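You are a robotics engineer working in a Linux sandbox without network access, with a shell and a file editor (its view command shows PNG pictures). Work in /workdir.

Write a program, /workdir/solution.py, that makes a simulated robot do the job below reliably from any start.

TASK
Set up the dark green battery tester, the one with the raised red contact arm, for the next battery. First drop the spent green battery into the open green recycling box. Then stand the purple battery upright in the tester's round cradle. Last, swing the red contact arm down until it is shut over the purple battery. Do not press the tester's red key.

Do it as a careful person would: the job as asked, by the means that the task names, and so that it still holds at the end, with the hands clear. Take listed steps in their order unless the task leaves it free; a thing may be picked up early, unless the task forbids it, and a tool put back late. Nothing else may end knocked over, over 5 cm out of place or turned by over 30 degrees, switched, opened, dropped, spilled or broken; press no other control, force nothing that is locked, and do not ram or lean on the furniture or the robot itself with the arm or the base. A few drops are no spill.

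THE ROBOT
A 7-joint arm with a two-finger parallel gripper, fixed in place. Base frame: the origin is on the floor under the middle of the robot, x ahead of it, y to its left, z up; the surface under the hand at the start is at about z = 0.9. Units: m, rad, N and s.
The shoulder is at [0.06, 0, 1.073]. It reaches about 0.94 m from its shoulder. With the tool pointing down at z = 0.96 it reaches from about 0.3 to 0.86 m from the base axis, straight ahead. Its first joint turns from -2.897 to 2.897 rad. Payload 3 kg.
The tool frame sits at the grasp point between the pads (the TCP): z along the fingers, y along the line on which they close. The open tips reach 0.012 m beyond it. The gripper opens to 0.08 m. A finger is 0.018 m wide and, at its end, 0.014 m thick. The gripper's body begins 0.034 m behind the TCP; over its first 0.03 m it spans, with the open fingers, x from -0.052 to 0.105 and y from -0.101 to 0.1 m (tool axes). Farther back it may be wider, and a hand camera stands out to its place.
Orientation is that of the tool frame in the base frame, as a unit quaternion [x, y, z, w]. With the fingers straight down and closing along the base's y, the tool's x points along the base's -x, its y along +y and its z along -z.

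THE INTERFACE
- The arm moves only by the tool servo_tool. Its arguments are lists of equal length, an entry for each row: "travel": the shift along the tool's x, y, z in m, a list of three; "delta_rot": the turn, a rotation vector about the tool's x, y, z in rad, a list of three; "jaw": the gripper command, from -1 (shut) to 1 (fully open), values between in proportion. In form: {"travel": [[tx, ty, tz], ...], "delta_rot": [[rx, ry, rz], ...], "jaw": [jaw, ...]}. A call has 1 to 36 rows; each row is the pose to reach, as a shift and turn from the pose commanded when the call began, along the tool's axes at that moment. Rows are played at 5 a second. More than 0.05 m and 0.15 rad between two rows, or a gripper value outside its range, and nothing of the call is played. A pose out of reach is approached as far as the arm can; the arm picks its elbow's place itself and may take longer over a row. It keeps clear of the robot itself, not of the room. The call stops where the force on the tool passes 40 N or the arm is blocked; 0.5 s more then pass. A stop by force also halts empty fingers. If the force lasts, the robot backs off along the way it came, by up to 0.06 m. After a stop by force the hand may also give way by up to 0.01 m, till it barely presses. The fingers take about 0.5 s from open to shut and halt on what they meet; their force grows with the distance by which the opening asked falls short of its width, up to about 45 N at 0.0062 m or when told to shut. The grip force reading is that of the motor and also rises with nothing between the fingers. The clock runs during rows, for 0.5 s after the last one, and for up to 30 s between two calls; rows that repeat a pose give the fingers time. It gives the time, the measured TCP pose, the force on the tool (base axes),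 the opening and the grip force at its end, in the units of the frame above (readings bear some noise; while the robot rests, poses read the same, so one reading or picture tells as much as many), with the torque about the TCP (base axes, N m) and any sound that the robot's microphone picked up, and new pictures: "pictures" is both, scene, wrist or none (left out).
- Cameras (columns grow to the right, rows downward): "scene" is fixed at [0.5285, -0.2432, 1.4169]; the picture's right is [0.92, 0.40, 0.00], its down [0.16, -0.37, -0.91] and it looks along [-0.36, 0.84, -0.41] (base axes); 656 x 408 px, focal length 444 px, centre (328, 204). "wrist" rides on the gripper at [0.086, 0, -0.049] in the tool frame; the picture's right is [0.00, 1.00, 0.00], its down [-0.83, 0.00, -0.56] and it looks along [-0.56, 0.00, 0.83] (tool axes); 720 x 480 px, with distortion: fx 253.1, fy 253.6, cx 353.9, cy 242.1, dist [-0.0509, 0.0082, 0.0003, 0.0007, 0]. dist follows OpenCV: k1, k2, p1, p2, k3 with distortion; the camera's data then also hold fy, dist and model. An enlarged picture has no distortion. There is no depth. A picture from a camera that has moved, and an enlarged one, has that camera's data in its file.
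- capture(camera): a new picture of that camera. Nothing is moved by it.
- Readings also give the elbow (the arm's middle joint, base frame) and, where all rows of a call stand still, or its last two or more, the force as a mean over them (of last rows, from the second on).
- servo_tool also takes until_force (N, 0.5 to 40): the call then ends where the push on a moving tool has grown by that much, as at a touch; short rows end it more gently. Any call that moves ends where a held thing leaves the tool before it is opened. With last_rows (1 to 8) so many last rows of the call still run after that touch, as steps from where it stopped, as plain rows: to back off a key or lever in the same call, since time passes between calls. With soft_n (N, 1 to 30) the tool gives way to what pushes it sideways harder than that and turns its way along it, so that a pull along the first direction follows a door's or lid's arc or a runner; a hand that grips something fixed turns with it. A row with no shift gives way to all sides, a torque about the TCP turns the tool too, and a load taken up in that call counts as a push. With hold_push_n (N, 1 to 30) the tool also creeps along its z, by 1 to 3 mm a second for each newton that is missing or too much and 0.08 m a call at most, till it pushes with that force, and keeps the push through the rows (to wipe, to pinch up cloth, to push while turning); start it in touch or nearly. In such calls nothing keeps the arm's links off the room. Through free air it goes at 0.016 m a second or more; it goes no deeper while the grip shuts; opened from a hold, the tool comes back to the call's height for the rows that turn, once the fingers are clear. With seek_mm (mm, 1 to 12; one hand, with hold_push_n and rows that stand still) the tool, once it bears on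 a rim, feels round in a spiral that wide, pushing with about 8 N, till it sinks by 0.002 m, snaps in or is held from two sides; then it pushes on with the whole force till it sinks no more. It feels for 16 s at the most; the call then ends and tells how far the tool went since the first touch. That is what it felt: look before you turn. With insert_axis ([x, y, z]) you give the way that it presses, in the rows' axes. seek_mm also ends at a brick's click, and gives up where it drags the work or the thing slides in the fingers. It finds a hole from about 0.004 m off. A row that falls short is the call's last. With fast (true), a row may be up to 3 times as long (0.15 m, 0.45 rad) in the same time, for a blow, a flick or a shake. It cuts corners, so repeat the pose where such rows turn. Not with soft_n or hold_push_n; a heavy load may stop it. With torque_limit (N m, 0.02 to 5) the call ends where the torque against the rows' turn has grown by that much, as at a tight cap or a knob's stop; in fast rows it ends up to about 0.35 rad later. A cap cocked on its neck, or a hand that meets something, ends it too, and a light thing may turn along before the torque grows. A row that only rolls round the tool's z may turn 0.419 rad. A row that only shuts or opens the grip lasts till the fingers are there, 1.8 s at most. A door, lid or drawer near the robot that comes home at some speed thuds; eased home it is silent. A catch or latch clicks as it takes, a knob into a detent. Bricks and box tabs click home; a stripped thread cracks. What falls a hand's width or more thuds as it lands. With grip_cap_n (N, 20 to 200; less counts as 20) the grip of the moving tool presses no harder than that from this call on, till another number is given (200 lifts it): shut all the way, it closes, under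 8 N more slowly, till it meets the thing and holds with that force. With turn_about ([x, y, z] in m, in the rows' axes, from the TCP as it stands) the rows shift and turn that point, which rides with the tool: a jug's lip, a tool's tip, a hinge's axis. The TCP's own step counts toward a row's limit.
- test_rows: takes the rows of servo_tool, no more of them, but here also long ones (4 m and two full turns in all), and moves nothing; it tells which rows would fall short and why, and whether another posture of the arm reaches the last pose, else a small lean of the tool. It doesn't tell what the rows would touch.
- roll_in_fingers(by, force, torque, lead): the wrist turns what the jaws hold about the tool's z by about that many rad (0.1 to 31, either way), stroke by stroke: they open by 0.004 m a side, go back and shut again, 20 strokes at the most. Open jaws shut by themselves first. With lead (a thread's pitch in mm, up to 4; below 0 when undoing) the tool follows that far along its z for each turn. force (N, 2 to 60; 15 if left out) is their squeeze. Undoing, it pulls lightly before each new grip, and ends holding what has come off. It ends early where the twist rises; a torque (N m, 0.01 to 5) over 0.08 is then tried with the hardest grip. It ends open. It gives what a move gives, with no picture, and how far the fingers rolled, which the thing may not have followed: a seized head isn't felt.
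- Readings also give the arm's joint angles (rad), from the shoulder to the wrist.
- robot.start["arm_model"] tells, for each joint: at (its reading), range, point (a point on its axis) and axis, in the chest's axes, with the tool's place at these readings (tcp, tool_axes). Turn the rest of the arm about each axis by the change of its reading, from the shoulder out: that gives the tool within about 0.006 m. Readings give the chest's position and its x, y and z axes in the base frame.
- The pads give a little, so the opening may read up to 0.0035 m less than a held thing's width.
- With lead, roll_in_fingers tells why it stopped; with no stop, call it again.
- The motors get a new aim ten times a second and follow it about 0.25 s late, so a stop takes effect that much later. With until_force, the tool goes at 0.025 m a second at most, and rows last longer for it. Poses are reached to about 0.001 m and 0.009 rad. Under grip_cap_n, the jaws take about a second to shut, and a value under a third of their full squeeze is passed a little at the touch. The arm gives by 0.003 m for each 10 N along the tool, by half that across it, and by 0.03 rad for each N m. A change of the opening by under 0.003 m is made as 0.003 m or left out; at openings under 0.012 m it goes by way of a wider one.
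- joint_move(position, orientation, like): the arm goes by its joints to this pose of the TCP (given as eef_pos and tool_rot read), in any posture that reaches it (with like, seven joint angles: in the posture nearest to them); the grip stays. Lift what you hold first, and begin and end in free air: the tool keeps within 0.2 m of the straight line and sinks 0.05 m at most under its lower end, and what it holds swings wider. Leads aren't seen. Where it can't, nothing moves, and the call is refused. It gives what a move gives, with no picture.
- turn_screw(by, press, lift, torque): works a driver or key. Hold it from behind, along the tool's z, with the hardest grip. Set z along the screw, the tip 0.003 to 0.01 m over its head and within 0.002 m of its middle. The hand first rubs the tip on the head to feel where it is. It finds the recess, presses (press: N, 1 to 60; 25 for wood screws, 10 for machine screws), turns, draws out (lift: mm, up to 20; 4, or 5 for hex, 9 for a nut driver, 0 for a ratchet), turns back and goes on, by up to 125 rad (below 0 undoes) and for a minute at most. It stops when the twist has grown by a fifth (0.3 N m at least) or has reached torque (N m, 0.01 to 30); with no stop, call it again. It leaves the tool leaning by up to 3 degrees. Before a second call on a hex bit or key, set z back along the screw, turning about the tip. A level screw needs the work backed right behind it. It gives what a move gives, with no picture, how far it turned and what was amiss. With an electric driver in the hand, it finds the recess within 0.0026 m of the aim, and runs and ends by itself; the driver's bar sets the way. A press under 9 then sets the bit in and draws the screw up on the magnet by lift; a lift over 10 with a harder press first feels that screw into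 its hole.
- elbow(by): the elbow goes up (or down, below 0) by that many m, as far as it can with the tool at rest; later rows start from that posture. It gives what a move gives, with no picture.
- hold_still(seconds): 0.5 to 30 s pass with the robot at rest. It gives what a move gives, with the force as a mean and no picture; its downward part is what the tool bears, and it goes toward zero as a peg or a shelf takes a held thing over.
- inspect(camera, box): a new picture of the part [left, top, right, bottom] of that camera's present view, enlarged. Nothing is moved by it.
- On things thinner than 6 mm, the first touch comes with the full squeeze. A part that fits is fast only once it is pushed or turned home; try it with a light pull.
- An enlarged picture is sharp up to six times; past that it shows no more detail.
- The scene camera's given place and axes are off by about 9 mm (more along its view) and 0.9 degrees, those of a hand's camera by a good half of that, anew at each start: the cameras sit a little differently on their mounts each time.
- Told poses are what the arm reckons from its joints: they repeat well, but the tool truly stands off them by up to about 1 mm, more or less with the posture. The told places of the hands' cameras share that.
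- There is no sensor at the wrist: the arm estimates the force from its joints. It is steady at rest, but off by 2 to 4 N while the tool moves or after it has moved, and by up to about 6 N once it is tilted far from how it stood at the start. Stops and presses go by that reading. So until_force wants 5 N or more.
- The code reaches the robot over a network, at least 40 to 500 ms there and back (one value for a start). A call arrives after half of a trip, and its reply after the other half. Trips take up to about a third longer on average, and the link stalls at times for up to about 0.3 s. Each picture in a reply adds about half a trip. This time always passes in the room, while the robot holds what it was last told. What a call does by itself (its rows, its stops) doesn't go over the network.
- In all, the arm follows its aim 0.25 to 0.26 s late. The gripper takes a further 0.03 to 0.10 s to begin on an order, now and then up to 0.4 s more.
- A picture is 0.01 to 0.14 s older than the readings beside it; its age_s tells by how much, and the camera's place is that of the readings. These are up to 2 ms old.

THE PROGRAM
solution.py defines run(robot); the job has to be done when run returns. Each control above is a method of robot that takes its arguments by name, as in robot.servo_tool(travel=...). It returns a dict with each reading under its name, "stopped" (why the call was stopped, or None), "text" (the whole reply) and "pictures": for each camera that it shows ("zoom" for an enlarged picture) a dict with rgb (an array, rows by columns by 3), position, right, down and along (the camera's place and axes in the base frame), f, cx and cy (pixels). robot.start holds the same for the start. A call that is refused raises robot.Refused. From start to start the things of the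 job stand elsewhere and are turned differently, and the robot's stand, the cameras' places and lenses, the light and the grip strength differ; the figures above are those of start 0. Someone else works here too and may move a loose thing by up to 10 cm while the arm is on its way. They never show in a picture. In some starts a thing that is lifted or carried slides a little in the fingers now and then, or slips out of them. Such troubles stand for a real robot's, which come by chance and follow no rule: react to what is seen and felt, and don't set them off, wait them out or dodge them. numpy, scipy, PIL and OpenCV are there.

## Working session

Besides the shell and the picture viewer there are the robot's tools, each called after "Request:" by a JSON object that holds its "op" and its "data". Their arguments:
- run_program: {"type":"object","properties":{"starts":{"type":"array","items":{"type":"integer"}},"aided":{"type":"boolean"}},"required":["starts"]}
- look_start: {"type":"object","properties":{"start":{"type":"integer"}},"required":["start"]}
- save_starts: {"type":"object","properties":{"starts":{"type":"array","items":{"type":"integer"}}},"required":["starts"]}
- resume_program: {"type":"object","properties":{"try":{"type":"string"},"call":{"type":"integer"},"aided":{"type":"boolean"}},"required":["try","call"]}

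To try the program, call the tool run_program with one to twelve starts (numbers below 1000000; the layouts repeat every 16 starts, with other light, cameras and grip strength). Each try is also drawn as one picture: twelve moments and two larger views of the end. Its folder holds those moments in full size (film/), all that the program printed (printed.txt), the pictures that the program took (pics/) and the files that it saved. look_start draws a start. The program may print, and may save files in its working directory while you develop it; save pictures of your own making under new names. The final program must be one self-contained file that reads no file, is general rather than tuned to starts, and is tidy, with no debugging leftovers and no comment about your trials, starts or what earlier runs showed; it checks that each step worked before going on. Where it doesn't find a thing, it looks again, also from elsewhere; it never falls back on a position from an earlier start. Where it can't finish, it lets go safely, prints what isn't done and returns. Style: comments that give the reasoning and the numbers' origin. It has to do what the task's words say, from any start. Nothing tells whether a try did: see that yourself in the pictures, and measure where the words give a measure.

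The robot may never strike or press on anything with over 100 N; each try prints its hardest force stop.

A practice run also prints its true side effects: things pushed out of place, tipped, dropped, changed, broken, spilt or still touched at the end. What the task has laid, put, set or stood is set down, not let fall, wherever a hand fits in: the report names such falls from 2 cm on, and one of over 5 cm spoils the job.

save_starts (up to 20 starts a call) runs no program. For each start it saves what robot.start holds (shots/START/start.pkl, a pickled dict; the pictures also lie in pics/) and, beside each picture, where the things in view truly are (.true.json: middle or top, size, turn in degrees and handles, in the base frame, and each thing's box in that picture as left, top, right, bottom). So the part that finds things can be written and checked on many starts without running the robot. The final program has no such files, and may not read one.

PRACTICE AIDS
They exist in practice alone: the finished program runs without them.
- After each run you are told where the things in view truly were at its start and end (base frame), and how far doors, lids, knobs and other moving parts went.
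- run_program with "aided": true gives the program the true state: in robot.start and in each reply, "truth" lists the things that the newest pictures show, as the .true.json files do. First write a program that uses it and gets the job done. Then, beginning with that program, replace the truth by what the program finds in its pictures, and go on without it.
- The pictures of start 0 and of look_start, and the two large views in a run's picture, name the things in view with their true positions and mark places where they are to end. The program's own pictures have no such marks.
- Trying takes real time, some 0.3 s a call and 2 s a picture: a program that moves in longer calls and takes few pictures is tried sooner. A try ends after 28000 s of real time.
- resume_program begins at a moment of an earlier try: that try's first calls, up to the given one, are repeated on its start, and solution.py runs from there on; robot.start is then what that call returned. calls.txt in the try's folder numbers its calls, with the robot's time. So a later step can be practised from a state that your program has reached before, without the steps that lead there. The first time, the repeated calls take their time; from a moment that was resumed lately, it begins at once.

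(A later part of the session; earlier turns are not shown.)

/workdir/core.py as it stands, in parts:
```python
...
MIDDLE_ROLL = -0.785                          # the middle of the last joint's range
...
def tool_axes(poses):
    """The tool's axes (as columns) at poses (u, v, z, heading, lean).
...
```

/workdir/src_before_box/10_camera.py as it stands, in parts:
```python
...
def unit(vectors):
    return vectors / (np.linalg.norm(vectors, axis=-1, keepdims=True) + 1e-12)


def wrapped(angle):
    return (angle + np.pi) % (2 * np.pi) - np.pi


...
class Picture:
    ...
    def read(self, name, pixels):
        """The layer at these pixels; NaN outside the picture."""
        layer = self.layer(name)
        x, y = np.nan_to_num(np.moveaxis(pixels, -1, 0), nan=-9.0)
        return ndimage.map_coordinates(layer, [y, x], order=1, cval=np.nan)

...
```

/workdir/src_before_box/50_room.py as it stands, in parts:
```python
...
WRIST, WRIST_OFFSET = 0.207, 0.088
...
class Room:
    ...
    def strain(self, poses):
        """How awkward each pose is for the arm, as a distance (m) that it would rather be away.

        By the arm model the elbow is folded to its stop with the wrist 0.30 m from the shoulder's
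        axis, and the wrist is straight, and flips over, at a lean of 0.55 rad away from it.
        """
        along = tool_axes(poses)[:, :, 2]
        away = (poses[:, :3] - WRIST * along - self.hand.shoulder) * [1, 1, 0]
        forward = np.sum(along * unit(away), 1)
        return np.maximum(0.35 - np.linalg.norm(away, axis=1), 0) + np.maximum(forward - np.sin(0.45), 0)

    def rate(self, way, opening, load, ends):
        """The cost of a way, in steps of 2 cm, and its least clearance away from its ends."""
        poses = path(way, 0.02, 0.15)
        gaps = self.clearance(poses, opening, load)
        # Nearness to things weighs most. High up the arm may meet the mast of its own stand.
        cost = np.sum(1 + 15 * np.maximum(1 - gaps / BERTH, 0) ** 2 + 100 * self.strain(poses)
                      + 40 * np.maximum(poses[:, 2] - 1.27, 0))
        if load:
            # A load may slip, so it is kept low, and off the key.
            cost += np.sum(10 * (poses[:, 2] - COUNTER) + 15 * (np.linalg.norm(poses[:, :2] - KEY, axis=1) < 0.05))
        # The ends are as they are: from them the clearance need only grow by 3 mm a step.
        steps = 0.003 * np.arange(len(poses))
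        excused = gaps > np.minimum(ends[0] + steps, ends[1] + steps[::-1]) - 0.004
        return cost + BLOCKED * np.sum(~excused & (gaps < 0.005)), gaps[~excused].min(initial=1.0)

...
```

View /workdir/runs/058_start3032/film.png

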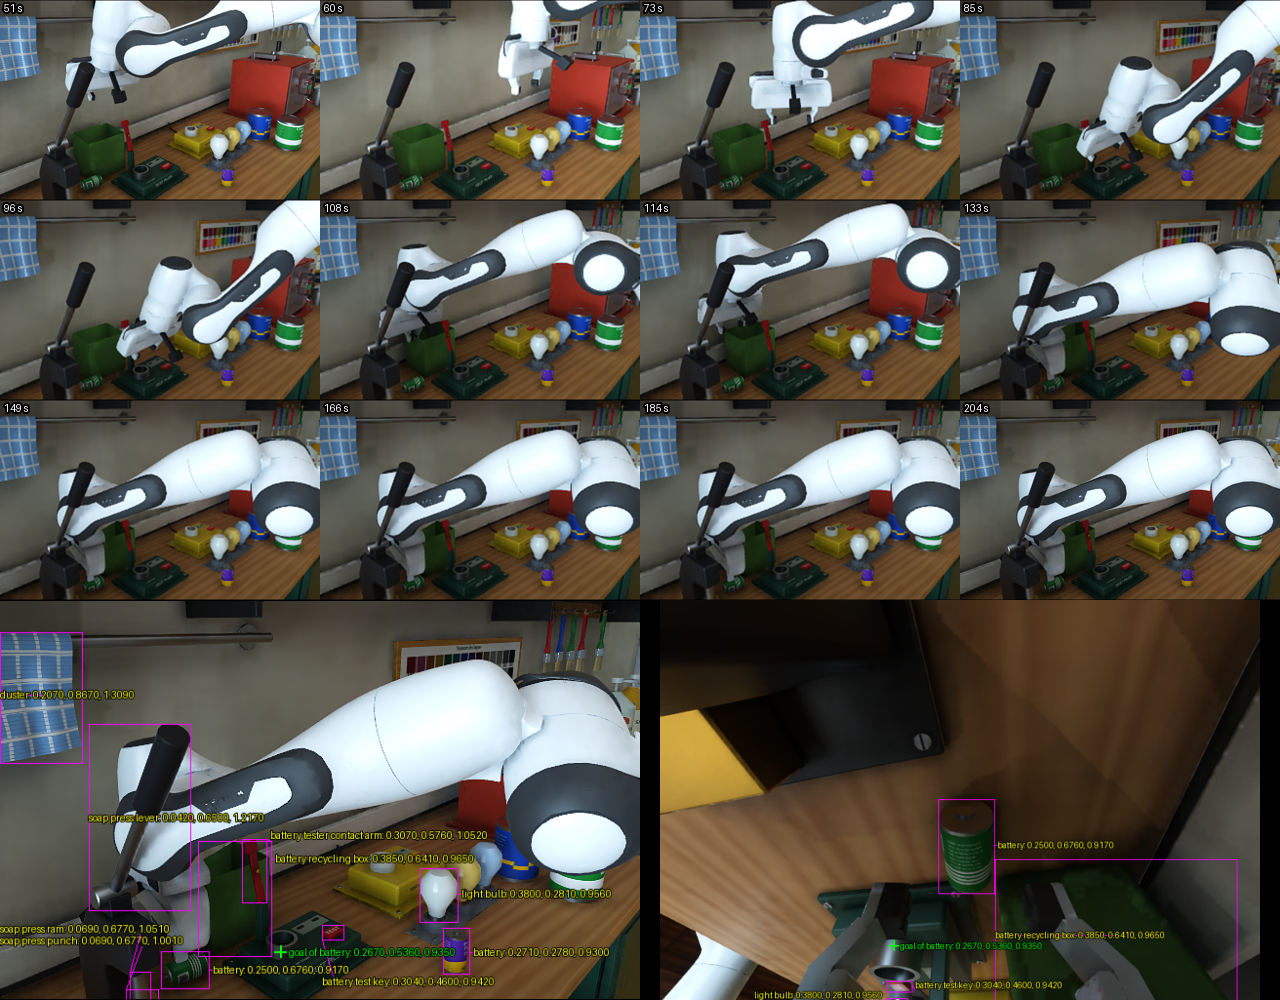

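```bash
cd /workdir && cat runs/058_start3032/log.txt | cut -c1-260 | sed -n '118,230p' | grep -v PIC | grep -v seated_score | grep -v '>sight' ; grep -n "STOP\|travel \[0.09\|#4[0-9] servo" runs/052_start3032/log.txt | cut -c1-220 | head -20
```

```text
      #45 servo r6 t 136.1 [0.0946 0.1252 0.965 -1.77 -0.0174] F [-2 -1.1 -0.5] w 0.0535 g 0.2 q [1.9 0.8 -0.9 1.4 0.7 1.2 2] STOP stopped in row 4: the arm was blocked (forearm on something outside);  the forearm leant on something, up to 44 N hardest press o
      #46 servo r1 t 137.3 [0.0863 0.1291 0.9734 -1.763 0.0037] F [-0.8 -0.6 -2] w 0.0535 g 0 q [1.9 0.8 -0.9 1.4 0.6 1.2 2]  the forearm leant on something, up to 8 N hardest press of base, trunk or arm so far: 44 N stops so far: 1
    =grip False (4.1s)
  =pick False (4.1s)
  >let_go
  >find green
      =spot_battery (B([0.0846 0.1121 0.9165] ax [0.141 0.99 0]), 0.9306) (0.1s)
    =sight B([0.0846 0.1121 0.9165] ax [0.141 0.99 0]) (0.1s)
  =find B([0.0846 0.1121 0.9165] ax [0.141 0.99 0]) (0.1s)
  >pick green B([0.0846 0.1121 0.9165] ax [0.141 0.99 0])
    >grip green B([0.0846 0.1121 0.9165] ax [0.141 0.99 0])
      >plan_grasp green B([0.0846 0.1121 0.9165] ax [0.141 0.99 0])
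      =plan_grasp ([0.0869 0.1279 0.9195 1.429 0], 0.054) (0.1s)
      #49 servo r1 t 139.8 [0.0866 0.1293 0.9734 -1.763 0.0019] F [-0.6 -0.5 -2.1] w 0.0535 g 0 q [1.9 0.8 -0.9 1.4 0.6 1.2 2]  hardest press of base, trunk or arm so far: 44 N stops so far: 1
      >travel [0.0869 0.1279 0.9745 1.429 0]
        #50 elbow r0 t 141.3 [0.0866 0.1293 0.9735 -1.763 0.0019] F [-0.5 -1.8 -1.5] w 0.0535 g 0.1 q [1.8 0.7 -0.7 1.4 0.5 1.2 2.1]  out of reach, approached as far as the arm can: row 1 hardest press of base, trunk or arm so far: 44 N stops so far: 1
        #51 test row 6, 7, 8, 9 (row 6: the arm would meet the robot's body; short by 0.013 m and 0.227 rad; another po
      =travel False (6.0s)
    =grip False (6.1s)
  =pick False (6.1s)
  >let_go
  >find green
      =spot_battery (B([0.0843 0.1119 0.9165] ax [0.131 0.991 0]), 0.923) (0.1s)
    =sight B([0.0843 0.1119 0.9165] ax [0.131 0.991 0]) (0.1s)
  =find B([0.0843 0.1119 0.9165] ax [0.131 0.991 0]) (0.1s)
  >pick green B([0.0843 0.1119 0.9165] ax [0.131 0.991 0])
    >grip green B([0.0843 0.1119 0.9165] ax [0.131 0.991 0])
      >plan_grasp green B([0.0843 0.1119 0.9165] ax [0.131 0.991 0])
      =plan_grasp ([0.0864 0.1278 0.9195 1.439 0], 0.054) (0.1s)
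      #54 servo r1 t 150.3 [0.0866 0.1293 0.9733 -1.763 0.0019] F [-0.5 -1.6 -1.5] w 0.0535 g 0.1 q [1.8 0.7 -0.7 1.4 0.5 1.2 2.1]  hardest press of base, trunk or arm so far: 44 N stops so far: 1
      >travel [0.0864 0.1278 0.9745 1.439 0]
        #55 test row 6, 7, 8, 9, 10 (row 6: the arm would meet the robot's body; short by 0.013 m and 0.227 rad; anothe
      =travel False (5.8s)
    =grip False (5.9s)
  =pick False (5.9s)
  >let_go
  >find green
      =spot_battery (B([0.0845 0.1121 0.9165] ax [0.141 0.99 0]), 0.933) (0.1s)
    =sight B([0.0845 0.1121 0.9165] ax [0.141 0.99 0]) (0.1s)
  =find B([0.0845 0.1121 0.9165] ax [0.141 0.99 0]) (0.1s)
  >pick green B([0.0845 0.1121 0.9165] ax [0.141 0.99 0])
    >grip green B([0.0845 0.1121 0.9165] ax [0.141 0.99 0])
      >plan_grasp green B([0.0845 0.1121 0.9165] ax [0.141 0.99 0])
      =plan_grasp ([0.0868 0.1279 0.9195 1.429 0], 0.054) (0.1s)
      #58 servo r1 t 159.2 [0.0866 0.1293 0.9734 -1.763 0.0019] F [-0.4 -1.7 -1.5] w 0.0535 g 0.2 q [1.8 0.7 -0.7 1.4 0.5 1.2 2.1]  hardest press of base, trunk or arm so far: 44 N stops so far: 1
      >travel [0.0868 0.1279 0.9745 1.429 0]
        #59 test row 6, 7, 8, 9 (row 6: the arm would meet the robot's body; short by 0.013 m and 0.227 rad; another po
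      =travel False (6.1s)
    =grip False (6.2s)
  =pick False (6.2s)
  >let_go
  >find green
      =spot_battery (B([0.0846 0.1118 0.9165] ax [0.141 0.99 0]), 0.9284) (0.1s)
    =sight B([0.0846 0.1118 0.9165] ax [0.141 0.99 0]) (0.1s)
  =find B([0.0846 0.1118 0.9165] ax [0.141 0.99 0]) (0.1s)
  >pick green B([0.0846 0.1118 0.9165] ax [0.141 0.99 0])
    >grip green B([0.0846 0.1118 0.9165] ax [0.141 0.99 0])
      >plan_grasp green B([0.0846 0.1118 0.9165] ax [0.141 0.99 0])
      =plan_grasp ([0.0868 0.1277 0.9195 1.429 0], 0.054) (0.1s)
      #62 servo r1 t 168.3 [0.0866 0.1293 0.9733 -1.763 0.0019] F [-0.4 -1.8 -1.4] w 0.0535 g 0.1 q [1.8 0.7 -0.7 1.4 0.5 1.2 2.1]  hardest press of base, trunk or arm so far: 44 N stops so far: 1
      >travel [0.0868 0.1277 0.9745 1.429 0]
        #63 test row 6, 7, 8, 9 (row 6: the arm would meet the robot's body; short by 0.013 m and 0.227 rad; another po
      =travel False (6.3s)
    =grip False (6.5s)
>tidy_up
  >let_go
  >travel [-0.15 -0.08 1.22 0 0]
    #64 test row 5, 6, 7, 8 (row 5: the arm would meet the robot's body; short by 0.053 m and 0.209 rad; another po
  =travel False (6.3s)
  >slide_box 0.0282
    >plan_slide 0.0282
    =plan_slide ([0.1604 0.0551 1.026 0 0.15], [0.157 0.0551 1.026 0 0.15], [0.157 0.0932 1.026 0 0.15]) (0.7s)
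    #67 servo r1 t 184.9 [0.0865 0.1294 0.9733 -1.763 0.0019] F [-0.5 -1.6 -1.3] w 0.0535 g 0.1 q [1.8 0.7 -0.7 1.4 0.5 1.2 2.1]  hardest press of base, trunk or arm so far: 44 N stops so far: 1
    >travel [0.1604 0.0551 1.062 0 0.15]
      #68 test row 2 (row 2: joint 7 at its end (1 is at the shoulder); short by 0.029 m and 0.14 rad; another postur
    =travel False (4.0s)
  =slide_box False (4.8s)
  >slide_box 0.0282
    >plan_slide 0.0282
    =plan_slide ([0.1604 0.0551 1.026 0 0.15], [0.157 0.0551 1.026 0 0.15], [0.157 0.0932 1.026 0 0.15]) (0.8s)
    #70 servo r1 t 191.9 [0.0865 0.1294 0.9733 -1.763 0.0019] F [-0.6 -1.8 -1.4] w 0.0535 g 0 q [1.8 0.7 -0.7 1.4 0.5 1.2 2.1]  hardest press of base, trunk or arm so far: 44 N stops so far: 1
    >travel [0.1604 0.0551 1.062 0 0.15]
      #71 test row 2 (row 2: joint 7 at its end (1 is at the shoulder); short by 0.028 m and 0.14 rad; another postur
    =travel False (4.3s)
  =slide_box False (5.1s)
  >slide_box 0.0282
    >plan_slide 0.0282
    =plan_slide ([0.1604 0.0551 1.026 0 0.15], [0.157 0.0551 1.026 0 0.15], [0.157 0.0932 1.026 0 0.15]) (0.8s)
    #73 servo r1 t 199 [0.0866 0.1293 0.9734 -1.763 0.0019] F [-0.4 -1.8 -1.5] w 0.0535 g 0.1 q [1.8 0.7 -0.7 1.4 0.5 1.2 2.1]  hardest press of base, trunk or arm so far: 44 N stops so far: 1
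    >travel [0.1604 0.0551 1.062 0 0.15]
      #74 test row 2 (row 2: joint 7 at its end (1 is at the shoulder); short by 0.028 m and 0.14 rad; another postur
    =travel False (4.3s)
  =slide_box False (5.1s)
109:      #41 servo r1 t 123.2 [-0.1498 -0.08 1.22 0.0022 0.0003] F [-0.6 -0.5 -2.3] w 0.0799 g 0.1 q [1.3 -0.5 -0.1 2.2 -0.1 1.5 0.4]  
110:      >travel [0.0944 0.1087 0.9745 -1.264 0]
111:        #43 servo r27 t 134.3 [0.0947 0.1097 0.9834 -1.271 0.0194] F [-3.3 -1.8 13.8] w 0.0799 g 0 q [1.3 0.6 -0.1 1.5 0 1.1 1.8]  
118:      #45 servo r7 t 136.9 [0.0953 0.1114 0.9813 -1.272 0.0442] F [0.1 -1 -0.5] w 0.0799 g 0.1 q [1.4 0.6 -0.1 1.5 -0 1.1 1.8] STOP stopped in row 3: the force on the tool changed by as much as was aske 
119:      #46 servo r1 t 138.1 [0.0957 0.1099 0.9749 -1.264 -0.0063] F [0.4 -1.2 0.3] w 0.0799 g 0.1 q [1.3 0.6 -0.1 1.5 0 1.1 1.7]  
134:      #49 servo r1 t 141.3 [0.0958 0.1098 0.9751 -1.264 -0.0063] F [0.3 -1.1 0.2] w 0.0799 g 0.1 q [1.3 0.6 -0.1 1.5 0 1.1 1.7]  
135:      >travel [0.0955 0.1103 0.9745 -1.219 0]
210:      #86 servo r7 t 209.1 [-0.0688 0.0005 1.02 -0.0019 0.3909] F [-0.8 -0.4 -0.4] w 0 g 29.6 q [1 -0.2 0.3 2.5 -0.3 0.5 0.7] STOP stopped in row 4: the held thing left the tool; the commanded pose is  
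266:        #107 servo r28 t 241.4 [-0.1844 -0.0427 0.9698 0.5062 -0.5704] F [-0.4 0.8 -1] w 0 g 29.4 q [0.9 0 0.4 2.3 -0 1.4 0] STOP stopped in row 16: the held thing left the tool; the commanded pose is 
315:        #127 servo r23 t 270.1 [-0.2087 -0.0361 0.9704 0.1786 0.1217] F [0.1 -1.3 -0.7] w 0 g 29.2 q [1 -0.5 0.4 2.8 0.2 0.6 0.2] STOP stopped in row 4: the held thing left the tool; the commanded pose is  
355:      #143 servo r7 t 298.1 [-0.1999 -0.1168 0.9532 1.569 -1.292] F [-0.7 -0.6 -1.2] w 0.0314 g 38.1 q [1.1 0.2 0.5 2.4 -0.8 1.8 -0.3] STOP stopped in row 5: the force on the tool changed by as much as was aske 
416:      #169 servo r9 t 343.4 [-0.0055 -0.0001 1.002 0.0022 0.4079] F [-0.2 -0.5 1.3] w 0.032 g 37.7 q [1 0 0.2 2.3 -0.4 0.4 0.8] STOP stopped in row 9: the force on the tool changed by as much as was aske 
```

```bash
cd /workdir && cat > t_q7.py <<'EOF'
import re,glob,numpy as np
n=0;tot=0
for f in sorted(glob.glob('runs/0[2-5]*/log.txt')):
    tot+=1; hits=[]
    for l in open(f):
        m=re.search(r'#(\d+) servo .*?\[(.*?)\].* q \[(.*?)\](.*)',l)
        if m:
            q=np.array(m[3].split(),float)
            if abs(q[6]+.785)>2.62: hits.append((m[1],np.round(np.array(m[2].split(),float),2).tolist(),q[[2,4,6]].tolist(),m[4][:60] if 'STOP' in m[4] or 'leant' in m[4] else ''))
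    if hits: n+=1; print(f[5:-8],len(hits),hits[0], [h[3] for h in hits if h[3]][:1])
print(n,tot)
EOF
python3 t_q7.py | cut -c1-220; python3 - <<'EOF'
import pickle
d=pickle.load(open('/workdir/shots/0/start.pkl','rb')); print(d['arm_model']['range'])
EOF
```

```text
021_start1000 6 ('43', [-0.18, -0.16, 0.99, -1.31, 0.4], [-0.0, -0.5, 2.0], '') []
021_start1005 2 ('51', [-0.26, -0.04, 0.99, -1.57, 0.4], [0.9, 0.2, 2.1], '') []
021_start1009 4 ('44', [-0.19, -0.11, 0.99, -1.32, 0.4], [0.3, -0.3, 2.0], '') []
021_start1012 4 ('61', [-0.23, -0.23, 0.99, 3.66, 0.4], [0.3, -0.1, -3.6], '') []
022_start2017 4 ('43', [-0.19, -0.11, 0.99, -1.31, 0.4], [0.3, -0.3, 2.0], '') []
022_start2019 4 ('48', [-0.32, -0.02, 0.99, -1.05, 0.41], [0.3, -0.3, 2.1], '') []
022_start2023 5 ('43', [-0.21, -0.12, 0.99, -1.58, 0.4], [0.8, 0.0, 2.0], '') []
022_start2024 4 ('43', [-0.18, -0.16, 0.99, -1.3, 0.4], [0.2, -0.4, 1.9], '') []
023_start3009 15 ('43', [-0.19, -0.11, 0.99, -1.31, 0.4], [0.1, -0.4, 2.1], '') []
023_start3010 5 ('43', [-0.22, -0.22, 1.02, 3.67, 0.4], [0.4, -0.0, -3.6], '') []
023_start3011 4 ('47', [-0.32, -0.01, 0.99, -1.05, 0.4], [0.6, -0.1, 1.9], '') []
023_start3012 13 ('177', [-0.12, -0.01, 0.97, -1.02, 0.5], [0.6, -0.6, 2.1], '') [' STOP stopped in row 6: the force on the tool changed by as ']
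023_start3014 6 ('45', [-0.13, -0.2, 0.94, -1.05, 0.4], [-0.4, -0.8, 1.9], '') []
023_start3015 4 ('59', [-0.21, -0.12, 0.99, -1.57, 0.4], [0.6, -0.1, 2.1], '') []
026_start42 1 ('3', [-0.08, 0.26, 1.22, -1.65, 0.1], [0.0, -0.1, 2.0], ' STOP stopped in row 5: the force on the tool passed its lim') [' STOP stopped in row 5: the force on the tool passed its lim']
030_start3020 14 ('30', [-0.09, -0.05, 0.98, -1.84, -0.2], [0.1, 0.3, 2.0], '') []
030_start3021 2 ('86', [-0.26, -0.04, 0.99, -1.57, 0.4], [0.9, 0.2, 2.1], '') []
030_start3022 8 ('42', [-0.24, 0.06, 1.0, -0.79, 0.4], [0.5, -0.4, 2.0], '') []
030_start3024 4 ('98', [-0.11, -0.06, 0.97, -1.58, 0.28], [1.2, -0.0, 2.1], '') [' STOP stopped in row 6: the force on the tool changed by as ']
030_start3025 16 ('81', [-0.19, -0.11, 0.99, -1.31, 0.4], [0.3, -0.3, 2.0], '') []
030_start3026 12 ('42', [-0.02, -0.19, 0.97, -1.88, 0.0], [-0.2, 0.0, 2.0], '') []
030_start3027 14 ('42', [0.0, -0.19, 0.97, -1.88, 0.0], [0.1, -0.0, 2.0], '') []
031_start3028 4 ('226', [-0.21, -0.06, 0.99, -1.05, 0.4], [0.3, -0.4, 1.9], '') []
031_start3029 4 ('216', [-0.21, -0.06, 0.99, -1.31, 0.4], [0.4, -0.3, 1.9], '') []
031_start3031 4 ('67', [-0.21, -0.12, 0.99, -1.58, 0.4], [0.6, -0.1, 2.1], '') []
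031_start3034 1 ('1', [-0.08, 0.34, 1.29, -1.57, -0.0], [0.4, -0.1, 2.0], '') []
031_start3035 4 ('110', [-0.2, -0.1, 0.99, -1.58, 0.4], [0.6, -0.1, 2.0], '') []
048_start1226 1 ('1', [-0.05, 0.34, 1.22, -1.63, 0.0], [0.1, -0.0, 2.0], '') []
048_start131 1 ('1', [-0.4, 0.17, 1.22, -0.73, 0.0], [0.3, 0.1, 1.9], '') []
048_start3034 1 ('1', [-0.08, 0.34, 1.29, -1.56, -0.0], [0.4, -0.1, 2.0], '') []
048_start394 1 ('1', [-0.07, 0.33, 1.28, -1.57, -0.0], [0.0, -0.0, 2.0], '') []
048_start42 1 ('1', [-0.08, 0.34, 1.22, -1.56, 0.0], [0.1, -0.0, 2.0], '') []
048_start842 1 ('1', [-0.15, 0.38, 1.3, 4.73, -0.0], [2.0, -0.9, -3.6], '') []
049_start11 4 ('44', [-0.15, -0.1, 0.99, -1.04, 0.4], [-0.3, -0.7, 1.9], '') []
049_start17 8 ('47', [-0.19, -0.11, 0.99, -1.31, 0.4], [0.2, -0.4, 2.0], '') []
049_start3 4 ('48', [-0.32, -0.02, 0.99, -1.05, 0.4], [0.4, -0.2, 2.0], '') []
049_start42 1 ('1', [-0.08, 0.34, 1.22, -1.56, 0.0], [0.1, -0.0, 2.0], '') []
049_start7 5 ('44', [-0.21, -0.12, 0.99, -1.57, 0.4], [0.8, 0.1, 1.9], '') []
049_start8 6 ('44', [-0.18, -0.16, 0.99, -1.31, 0.4], [0.1, -0.5, 2.0], '') []
049_start842 1 ('1', [-0.15, 0.37, 1.3, 4.73, -0.0], [2.0, -0.9, -3.6], '') []
050_start4000 2 ('39', [0.12, -0.03, 1.1, -1.46, 0.2], [0.3, -0.3, 1.9], '') []
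050_start4001 4 ('43', [-0.19, -0.11, 0.99, -1.32, 0.4], [0.1, -0.4, 2.1], '') []
050_start4002 4 ('49', [-0.22, -0.23, 0.99, 3.67, 0.4], [0.2, -0.1, -3.5], '') []
050_start4006 2 ('59', [-0.2, -0.22, 0.94, -1.31, 0.4], [0.2, -0.5, 1.9], '') []
050_start4008 6 ('43', [-0.18, -0.16, 0.99, -1.31, 0.4], [0.1, -0.4, 1.9], '') []
050_start4010 1 ('1', [-0.31, 0.21, 1.22, -1.55, -0.0], [0.0, 0.0, 1.9], '') []
050_start4013 6 ('44', [-0.26, -0.04, 0.99, -1.57, 0.4], [0.9, 0.2, 2.1], '') []
050_start4019 4 ('47', [-0.32, -0.02, 0.99, -1.04, 0.4], [0.5, -0.1, 1.9], '') []
051_start3030 8 ('47', [0.1, -0.22, 0.97, 3.8, 0.25], [0.4, -0.3, -3.6], '') []
052_start3032 6 ('70', [-0.18, -0.16, 0.99, -1.31, 0.4], [-0.1, -0.5, 2.0], '') []
055_start3030 4 ('90', [-0.19, -0.16, 0.99, -1.31, 0.4], [0.2, -0.4, 2.0], '') []
056_start3030 4 ('65', [-0.18, -0.16, 0.99, -1.31, 0.4], [-0.1, -0.5, 2.1], '') []
058_start3032 10 ('43', [0.09, 0.13, 0.97, -1.77, 0.01], [-0.9, 0.6, 2.0], '') [' STOP stopped in row 4: the arm was blocked (forearm on some']
53 104
[[-2.86234, 2.86234], [-1.72788, 1.72788], [-2.86234, 2.86234], [0.10472, 3.03687], [-2.86234, 2.86234], [-0.57596, 3.12414], [-3.64774, 2.07694]]
```

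```bash
cd /workdir && python3 - <<'EOF'
p='src/50_room.py'; s=open(p).read()
old=s[s.index('        By the arm model the elbow is folded'):s.index('    def rate(')]
new='''        By the arm model the elbow is folded to its stop with the wrist 0.30 m from the shoulder's
        axis, and the wrist is straight, and flips over, at a lean of 0.55 rad away from it.
        """
        along = tool_axes(poses)[:, :, 2]
        away = (poses[:, :3] - WRIST * along - self.hand.shoulder) * [1, 1, 0]
        forward = np.sum(along * unit(away), 1)
        # The last joint stops 2.86 rad from its middle. The arm makes up for that by swinging its
        # elbow out, for which there is no room once the hand is past the cradle.
        roll = np.abs(wrapped(np.arctan2(away[:, 1], away[:, 0]) - poses[:, 3] - MIDDLE_ROLL))
        return (np.maximum(0.35 - np.linalg.norm(away, axis=1), 0) + np.maximum(forward - np.sin(0.45), 0)
                + 0.5 * np.maximum(roll - 2.8, 0) * (poses[:, 0] > 0))

'''
open(p,'w').write(s.replace(old,new))
EOF
grep -n "def wrapped" -A3 src/10_camera.py; ./build.sh dev
```

```text
15:def wrapped(angle):
16-    return (angle + np.pi) % (2 * np.pi) - np.pi
17-
18-
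```

Request:
{"op": "resume_program", "data": {"try": "031_start3032", "call": 35, "aided": true}}

```text
start 3032: the program ran to its end; ended at 320 s after 146 calls; force stops 0; side effects: none; picture: runs/059_start3032/film.png
truly, at the start (base frame, m): battery middle [0.267, 0.536, 0.965], turned -135.0 degrees; battery recycling box middle [0.355, 0.658, 0.965], turned 142.0 degrees; battery middle [0.271, 0.278, 0.93], turned -39.0 degrees; battery cradle top [0.267, 0.536, 0.935], turned -45.0 degrees; battery tester contact arm middle [0.307, 0.576, 1.052], turned to 105.0 degrees (shut 0.0, open 105.0); soap press lever middle [0.042, 0.65, 1.217], turned to -0.0 degrees (shut 0.0, open 55.0); battery test key middle [0.304, 0.46, 0.942], slid to -0.0 (shut 0.0, open 0.003); light bulb middle [0.38, 0.281, 0.956], turned -135.0 degrees; soap press ram middle [0.069, 0.677, 1.051], slid to 0.0 (shut 0.0, open 0.037)
truly, at the end (base frame, m): battery recycling box middle [0.355, 0.667, 0.965], turned 137.0 degrees; battery middle [0.267, 0.537, 0.965], turned 52.0 degrees; battery cradle top [0.267, 0.536, 0.935], turned -45.0 degrees; battery tester contact arm middle [0.262, 0.531, 1.005], turned to 1.4 degrees (shut 0.0, open 105.0); battery test key middle [0.304, 0.46, 0.942], slid to -0.0 (shut 0.0, open 0.003); light bulb middle [0.38, 0.281, 0.956], turned -135.0 degrees; soap press lever middle [0.042, 0.65, 1.217], turned to -0.0 degrees (shut 0.0, open 55.0); light bulb middle [0.437, 0.225, 0.956], turned -135.0 degrees; soap press ram middle [0.069, 0.677, 1.051], slid to 0.0 (shut 0.0, open 0.037); soap press punch middle [0.069, 0.677, 1.001], slid to -0.0 (shut 0.0, open 0.01); light bulb middle [0.494, 0.168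, 0.956], turned -135.0 degrees; bulb test key middle [0.55, 0.274, 0.957], slid to -0.0 (shut 0.0, open 0.003); soap bar middle [-0.062, 0.525, 0.913], turned -45.0 degrees
truly, parts that move: battery tester contact arm turns from 0 (shut) to 105 (open) degrees: 105 at the start, 1.2 to 105 on the way, 1.4 at the end; soap press lever turns from 0 (shut) to 55 (open) degrees: -0 at the start, -0 to -0 on the way, -0 at the end; battery test key slides from 0 (shut) to 3 (open) mm: -0 at the start, -0 to -0 on the way, -0 at the end; soap press ram slides from 0 (shut) to 37 (open) mm: 0 at the start, 0 to 0 on the way, 0 at the end; soap press punch slides from 0 (shut) to 10 (open) mm: -0 at the start, -0 to -0 on the way, -0 at the end; bulb test key slides from 0 (shut) to 3 (open) mm: -0 at the start, -0 to -0 on the way, -0 at the end; engraver head slides from -50 (shut) to 105 (open) mm: 100 at the start, 100 to 100 on the way, 100 at the end; engraver quill slides from 0 (shut) to 6 (open) mm: -0 at the start, -0 to -0 on the way, -0 at the end
Done.
```

Request:
{"op": "resume_program", "data": {"try": "031_start3030", "call": 35, "aided": true}}

```text
start 3030: the program ran to its end; ended at 307 s after 158 calls; force stops 0; side effects: none; picture: runs/060_start3030/film.png
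truly, at the start (base frame, m): battery middle [0.267, 0.536, 0.965], turned -135.0 degrees; battery recycling box middle [0.44, 0.57, 0.965], turned -129.0 degrees; battery middle [0.311, 0.303, 0.93], turned -145.0 degrees; battery cradle top [0.267, 0.536, 0.935], turned -45.0 degrees; battery tester contact arm middle [0.307, 0.576, 1.052], turned to 105.0 degrees (shut 0.0, open 105.0); soap press lever middle [0.042, 0.65, 1.217], turned to -0.0 degrees (shut 0.0, open 55.0); soap press ram middle [0.069, 0.677, 1.051], slid to 0.0 (shut 0.0, open 0.037); soap press punch middle [0.069, 0.677, 1.001], slid to -0.0 (shut 0.0, open 0.01); soap bar middle [-0.012, 0.476, 0.913], turned -45.0 degrees; soap bar middle [-0.09, 0.554, 0.913], turned -45.0 degrees; duster middle [0.207, 0.867, 1.309], its own corners [[0.125, 0.938, 1.238], [0.271, 0.789, 1.242], [0.284, 0.801, 1.24], [0.139, 0.95, 1.242]], 13% lying open; battery test key middle [0.304, 0.46, 0.942], slid to -0.0 (shut 0.0, open 0.003)
truly, at the end (base frame, m): battery recycling box middle [0.448, 0.575, 0.965], turned -134.0 degrees; battery middle [0.267, 0.537, 0.965], turned -75.0 degrees; battery cradle top [0.267, 0.536, 0.935], turned -45.0 degrees; battery tester contact arm middle [0.262, 0.531, 1.005], turned to 1.4 degrees (shut 0.0, open 105.0); battery test key middle [0.304, 0.46, 0.942], slid to -0.0 (shut 0.0, open 0.003); light bulb middle [0.38, 0.281, 0.956], turned -135.0 degrees; soap press lever middle [0.042, 0.65, 1.217], turned to -0.0 degrees (shut 0.0, open 55.0); light bulb middle [0.437, 0.225, 0.956], turned -135.0 degrees; soap press ram middle [0.069, 0.677, 1.051], slid to 0.0 (shut 0.0, open 0.037); soap bar middle [-0.012, 0.476, 0.913], turned -45.0 degrees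; soap press punch middle [0.069, 0.677, 1.001], slid to -0.0 (shut 0.0, open 0.01); light bulb middle [0.494, 0.168, 0.956], turned -135.0 degrees; bulb test key middle [0.55, 0.274, 0.957], slid to -0.0 (shut 0.0, open 0.003)
truly, parts that move: battery tester contact arm turns from 0 (shut) to 105 (open) degrees: 105 at the start, 1.3 to 105 on the way, 1.4 at the end; soap press lever turns from 0 (shut) to 55 (open) degrees: -0 at the start, -0 to -0 on the way, -0 at the end; soap press ram slides from 0 (shut) to 37 (open) mm: 0 at the start, 0 to 0 on the way, 0 at the end; soap press punch slides from 0 (shut) to 10 (open) mm: -0 at the start, -0 to -0 on the way, -0 at the end; battery test key slides from 0 (shut) to 3 (open) mm: -0 at the start, -0 to -0 on the way, -0 at the end; bulb test key slides from 0 (shut) to 3 (open) mm: -0 at the start, -0 to -0 on the way, -0 at the end
Done.
```

```bash
cd /workdir && cat src/10_camera.py src/20_tester.py
```

```text
# ---------------------------------------------------------------- cameras and colours

def spin(angle):
    """Rotation about the vertical."""
    c, s = np.cos(angle), np.sin(angle)
    return np.array([[c, -s, 0.0], [s, c, 0.0], [0.0, 0.0, 1.0]])


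def unit(vectors):
    return vectors / (np.linalg.norm(vectors, axis=-1, keepdims=True) + 1e-12)


def wrapped(angle):
    return (angle + np.pi) % (2 * np.pi) - np.pi


def grid(*axes):
    """All combinations of the given coordinates, one to a row."""
    return np.stack(np.meshgrid(*axes, indexing="ij"), -1).reshape(-1, len(axes)).astype(float)


class Picture:
    """One picture, with its colour masks and edge channels worked out on demand."""

    def __init__(self, data):
        self.data = data
        # A slight blur takes the grain out of the colours.
        self.rgb = cv2.GaussianBlur(data["rgb"].astype(np.float32), (0, 0), 0.7)
        self.layers = {}

    def layer(self, name):
        if name not in self.layers:
            self.layers[name] = self.work_out(name).astype(np.float32)
        return self.layers[name]

    def work_out(self, name):
        red, green, blue = np.moveaxis(self.rgb, -1, 0)
        if name == "brightness":
            return self.rgb.mean(-1)
        # These two rise from wood, metal or a finger to the purple label and to its yellow foot.
        if name == "purple edge":
            return blue + np.minimum(red, blue) - 2 * green
        if name == "yellow edge":
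            return green - 2 * blue
        if name == "redness":
            # Red over green, smoothed against the grain that rules in deep shade.
            return (cv2.GaussianBlur(red, (0, 0), 1.5) + 0.5) / (cv2.GaussianBlur(green, (0, 0), 1.5) + 0.01)
        if name == "label green":
            # In the shade its hue is the box's, but it is the purer green; under a sheen it is the bluer.
            return np.maximum(red, blue) + 5 < green * np.where(blue > 1.05 * red, 0.72, 0.52)
        hue, saturation, value = np.moveaxis(cv2.cvtColor(self.rgb, cv2.COLOR_RGB2HSV), -1, 0)
        if name == "grey":
            return (saturation < 0.4) & (value > 22)
        low, high, least_saturation, least_value = COLOURS[name]
        return ((hue - low) % 360 <= high - low) & (saturation >= least_saturation) & (value >= least_value)

    def read(self, name, pixels):
        """The layer at these pixels; NaN outside the picture."""
        layer = self.layer(name)
        x, y = np.nan_to_num(np.moveaxis(pixels, -1, 0), nan=-9.0)
        return ndimage.map_coordinates(layer, [y, x], order=1, cval=np.nan)

    def blobs(self, name, least_area):
        """The pixels (column, row) of each patch of a colour, largest first."""
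        labels, count = ndimage.label(self.layer(name))
        sizes = np.bincount(labels.ravel())[1:]
        order = [k for k in np.argsort(-sizes)[:40] if sizes[k] >= least_area]
        return [np.argwhere(labels == k + 1)[:, ::-1].astype(float) for k in order]


class View:
    """A picture with its camera placed in a frame (x, y, heading in the base frame).

    mount corrects the camera's told place: a shift and a turn in its own axes.
    """

    def __init__(self, picture, frame=(0.0, 0.0, 0.0), mount=np.zeros(6)):
        data = picture.data
        self.picture = picture
        told = np.column_stack([data["right"], data["down"], data["along"]])
        back = spin(-frame[2])
        self.place = back @ (data["position"] + told @ mount[:3] - [frame[0], frame[1], 0.0])
        self.axes = back @ told @ Rotation.from_rotvec(mount[3:]).as_matrix()
        self.focal = np.array([data["f"], data.get("fy", data["f"])])
        self.centre = np.array([data["cx"], data["cy"]])
        self.distortion = np.asarray(data.get("dist", np.zeros(5)), float)

    def project(self, points):
        """The pixels of points, by OpenCV's lens model; NaN for those behind the camera."""
        local = (points - self.place) @ self.axes
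        depth = np.where(local[..., 2] > 0.01, local[..., 2], np.nan)
        x, y = local[..., 0] / depth, local[..., 1] / depth
        k1, k2, p1, p2, k3 = self.distortion
        r2 = x * x + y * y
        radial = 1 + r2 * (k1 + r2 * (k2 + r2 * k3))
        bent = np.stack([x * radial + 2 * p1 * x * y + p2 * (r2 + 2 * x * x),
                         y * radial + p1 * (r2 + 2 * y * y) + 2 * p2 * x * y], -1)
        return self.centre + self.focal * bent

    def on_level(self, pixels, height):
        """Where the rays through these pixels meet the level plane at that height."""
        flat = (np.reshape(pixels, (-1, 1, 2)) - self.centre) / self.focal
        flat = cv2.undistortPoints(flat, np.eye(3), self.distortion)[:, 0]
        rays = np.column_stack([flat, np.ones(len(flat))]) @ self.axes.T
        fall = np.where(rays[:, 2] < -0.02, rays[:, 2], np.nan)
        return self.place + rays * ((height - self.place[2]) / fall)[:, None]

    def shows(self, name, points):
        return self.picture.read(name, self.project(points))

    def share(self, name, points, unseen=0.5):
        """The share of the points (last but one axis) that show a colour."""
        return np.nan_to_num(self.shows(name, points), nan=unseen).mean(-1)


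def placed(points, poses):
    """Model points put at each of the poses (x, y, heading)."""
    x, y, heading = np.atleast_2d(poses).T[:, :, None]
    c, s = np.cos(heading), np.sin(heading)
    return np.stack([x + c * points[:, 0] - s * points[:, 1],
                     y + s * points[:, 0] + c * points[:, 1],
                     0 * x + points[:, 2]], -1)


def climb(score, pose, steps, rounds=4):
    """Grid search round a pose, with the steps halved in each round."""
    offsets = grid(*[[0, -1, 1, -2, 2]] * len(pose)) * steps
    for k in range(rounds):
        poses = pose + offsets / 2 ** k
        scores = score(poses)
        # A flat top is common with colour masks: take its middle.
        pose = poses[scores >= scores.max() - 0.003].mean(0)
    return pose, float(score(pose[None])[0])


def find_edges(view, channel, points, tangents, inwards, reach):
    """Look across each model edge, up to reach (m), for the steepest rise of a channel.

    Returns which points found an edge, the edges' pixels and their normals.
    """
    pixels = view.project(points)
    along = unit(view.project(points + 1e-4 * tangents) - pixels)
    normals = along[:, ::-1] * [1, -1]
    normals *= np.sign(np.sum(normals * (view.project(points + 1e-4 * inwards) - pixels), 1))[:, None]
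    span = max(2.0, reach * view.focal[0] / np.median(np.linalg.norm(points - view.place, axis=1)))
    steps = np.arange(-np.ceil(span) - 1, np.ceil(span) + 1.1, 0.5)
    lines = pixels[:, None] + steps[:, None] * normals[:, None]
    profiles = np.mean([view.picture.read(channel, lines + k * along[:, None]) for k in (-1, 0, 1)], 0)
    slopes = np.nan_to_num(ndimage.gaussian_filter1d(profiles, 1.2, axis=1, order=1, mode="nearest"))
    # Of two like edges the nearer wins; a parabola through its peak gives the fraction of a pixel.
    best = 1 + np.argmax((slopes * (1 - 0.4 * (steps / steps[-1]) ** 2))[:, 1:-1], 1)
    before, peak, after = (slopes[np.arange(len(best)), best + k] for k in (-1, 0, 1))
    offsets = steps[best] + 0.25 * np.clip((before - after) / np.minimum(before - 2 * peak + after, -1e-6), -2, 2)
    # An edge far weaker than the others is grain, or lies in a shadow.
    found = (peak > max(0.5, 0.3 * np.percentile(peak, 75))) & (np.abs(offsets) < span)
    return found, (pixels + offsets[:, None] * normals)[found], normals[found]


def misses(view, points, pixels, normals):
    """How far (px) the projected model points lie from the edges found for them."""
    return np.nan_to_num(np.sum((view.project(points) - pixels) * normals, 1), nan=30.0)


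def solve(residuals, start, spread):
    """Robust least squares; residuals in pixels, spread is each unknown's prior uncertainty."""
    start, spread = np.asarray(start, float), np.asarray(spread, float)

    def with_prior(scaled):
        # The Cauchy loss is applied by hand so that the prior stays quadratic.
        r = residuals(start + scaled * spread)
        return np.concatenate([np.sign(r) * np.sqrt(np.log1p(r * r)), scaled])

    return start + spread * least_squares(with_prior, np.zeros(len(start)), max_nfev=40).x


# ---------------------------------------------------------------- finding the tester

# The tester's measures in the bench frame, triangulated from close pictures of it.
COUNTER, DECK, KEY_TOP = 0.9, 0.935, 0.946     # heights; the deck is also the cradle's floor
CRADLE_DEPTH = 0.020
KEY = np.array([-0.028, -0.080])               # the red key's middle
PANEL = (0.0069, 0.0329, -0.110, -0.050)       # the pale panel: u from and to, v from and to
PANEL_TOP = 0.9353
WINDOWS = [(0.0219, 0.0287, -0.1039, -0.0895), (0.0219, 0.0287, -0.0704, -0.0560)]  # dark, in the panel
PIVOT = np.array([0.043, 0.0, 1.004])          # the contact arm's hinge
RAISED = np.radians(105)                       # ... and its top stop


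def arm_point(angle, radius):
    """A point on the contact arm's middle line; angle 0 is level, over the cradle."""
    return PIVOT + np.multiply.outer(radius, [-np.cos(angle), 0.0, np.sin(angle)])


def tester_score(view, poses):
    """How well the tester's colours fit at each pose (x, y, heading of its back), 0 to 1.

    It wants a red key on a dark green case that ends where it should, a raised red arm and a
    pale panel. The yellow bulb tester has a red key too, but none of the rest.
    """
    def share(name, points, unseen=0.5):
        return view.share(name, placed(points, poses), unseen)

    key = grid(KEY[0] + np.array([-0.008, 0.008]), KEY[1] + np.linspace(-0.012, 0.012, 4), [KEY_TOP])
    deck = np.vstack([grid([-0.048, -0.02, 0.0, 0.02, 0.048], [-0.04], [DECK]),
                      grid([-0.05, -0.002, 0.048], [-0.06, -0.085, -0.11], [DECK]),
                      grid([-0.07], [-0.11, -0.07, -0.03, 0.0, 0.025], [COUNTER + 0.004]),
                      grid([-0.05, -0.03], [0.028], [DECK])])
    around = np.vstack([grid([-0.09], np.linspace(-0.13, 0.05, 6), [COUNTER]),
                        grid([-0.07, -0.03, 0.01], [-0.148, 0.066], [COUNTER])])
    arm = arm_point(RAISED, np.linspace(0.015, 0.085, 8))
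    panel = grid([0.012, 0.017], np.linspace(-0.106, -0.054, 5), [DECK])
    light = [np.nan_to_num(view.shows("brightness", placed(p, poses)), nan=40.0) for p in (panel, deck)]
    pale = (light[0] > 1.4 * np.median(light[1], axis=1, keepdims=True) + 3).mean(1)
    return (2 * share("red", key, 0.0) + 3 * share("dark green", deck) + 2 * (1 - share("dark green", around))
            + 1.5 * share("red", arm) + 1.5 * pale) / 10


def spot_tester(view):
    """The best tester pose in a picture and its score; every key-sized red patch is tried."""
    best = (None, 0.0)
    headings = np.radians(np.arange(0, 360, 6))
    for blob in view.picture.blobs("red", 8):
        points = view.on_level(blob, KEY_TOP)[:, :2]
        key = points.mean(0)
        # Within the arm's reach, and of about the key's size (24 by 36 mm).
        if not (np.linalg.norm(key) < 1.1 and 0.004 < points.std(0).max() < 0.04):
            continue
        poses = np.array([[*(key - spin(h)[:2, :2] @ KEY), h] for h in headings])
        scores = tester_score(view, poses)
        if scores.max() > 0.5:
            found = climb(lambda p: tester_score(view, p), poses[np.argmax(scores)], [0.005, 0.005, 0.05])
            best = max(best, found, key=lambda f: f[1])
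    return best


def rectangle_edges(bounds, height, spacing, brighter_inside):
    """Points, tangents and directions towards the bright side on a level rectangle."""
    u0, u1, v0, v1 = bounds
    corners = np.array([[u0, v0, height], [u1, v0, height], [u1, v1, height], [u0, v1, height]])
    rows = []
    for a, b in zip(corners, np.roll(corners, -1, 0)):
        tangent = unit(b - a)
        inward = np.cross(UP, tangent) * (1 if brighter_inside else -1)
        count = max(2, round(np.linalg.norm(b - a) / spacing))
        rows += [(point, tangent, inward) for point in np.linspace(a + 0.002 * tangent, b - 0.002 * tangent, count)]
    return np.array(rows)


def trace_panel(picture, frame, mount):
    """Edges of the tester's pale panel in a close picture, or None.

    The panel is printed flat, so its outline is the same from every side and in every light.
    """
    frame, score = climb(lambda p: tester_score(View(picture, mount=mount), p), frame, [0.005, 0.005, 0.02])
    if score < 0.7:
        return None
    outline = rectangle_edges(PANEL, PANEL_TOP, 0.003, True)
    windows = [rectangle_edges(window, PANEL_TOP, 0.003, False) for window in WINDOWS]
    rise = np.zeros(3)
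    for reach in (0.006, 0.003, 0.002, 0.0012):
        # The small windows could be mistaken for the outline until the fit is close.
        points, tangents, inwards = np.concatenate([outline] + windows * (reach < 0.003)).transpose(1, 0, 2)
        found, pixels, normals = find_edges(View(picture, frame, mount), "brightness",
                                            points + rise, tangents, inwards, reach)
        # The height is left free, as the camera's told place may be off along its view.
        fit = solve(lambda x: misses(View(picture, x[:3], mount), points[found] + x[3] * UP, pixels, normals),
                    [*frame, rise[2]], [0.01, 0.01, 0.1, 0.01])
        frame, rise = fit[:3], fit[3] * UP
    error = misses(View(picture, frame, mount), points[found] + rise, pixels, normals)
    # A true fit has most of the outline within a pixel; glare or a finger may take the rest.
    if np.sum(np.abs(error) < 1.0) < 0.6 * len(points):
        return None
    return picture, points[found], pixels, normals


def calibrate(traces, frame):
    """The tester's pose and the hand camera's mount error that explain all traces together."""
    def residuals(frame, mount, traces):
        return np.concatenate([misses(View(picture, frame, mount), *edges) for picture, *edges in traces])

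    # Priors: the mount is off by some 5 mm and half a degree (robot's data sheet).
    fit = solve(lambda x: residuals(x[:3], x[3:], traces), [*frame, 0, 0, 0, 0, 0, 0],
                [0.05, 0.05, 0.2] + [0.005] * 3 + [0.009] * 3)
    frame, mount = fit[:3], fit[3:]
    error = np.median(np.abs(residuals(frame, mount, traces)))
    # The arm's own error (up to 1 mm) depends on its posture, so the last view, taken in
    # the posture of the work at the cradle, has the last word on the place.
    place = solve(lambda x: residuals([*x, frame[2]], mount, traces[-1:]), frame[:2], [0.002, 0.002])
    return np.array([*place, frame[2]]), mount, error
```

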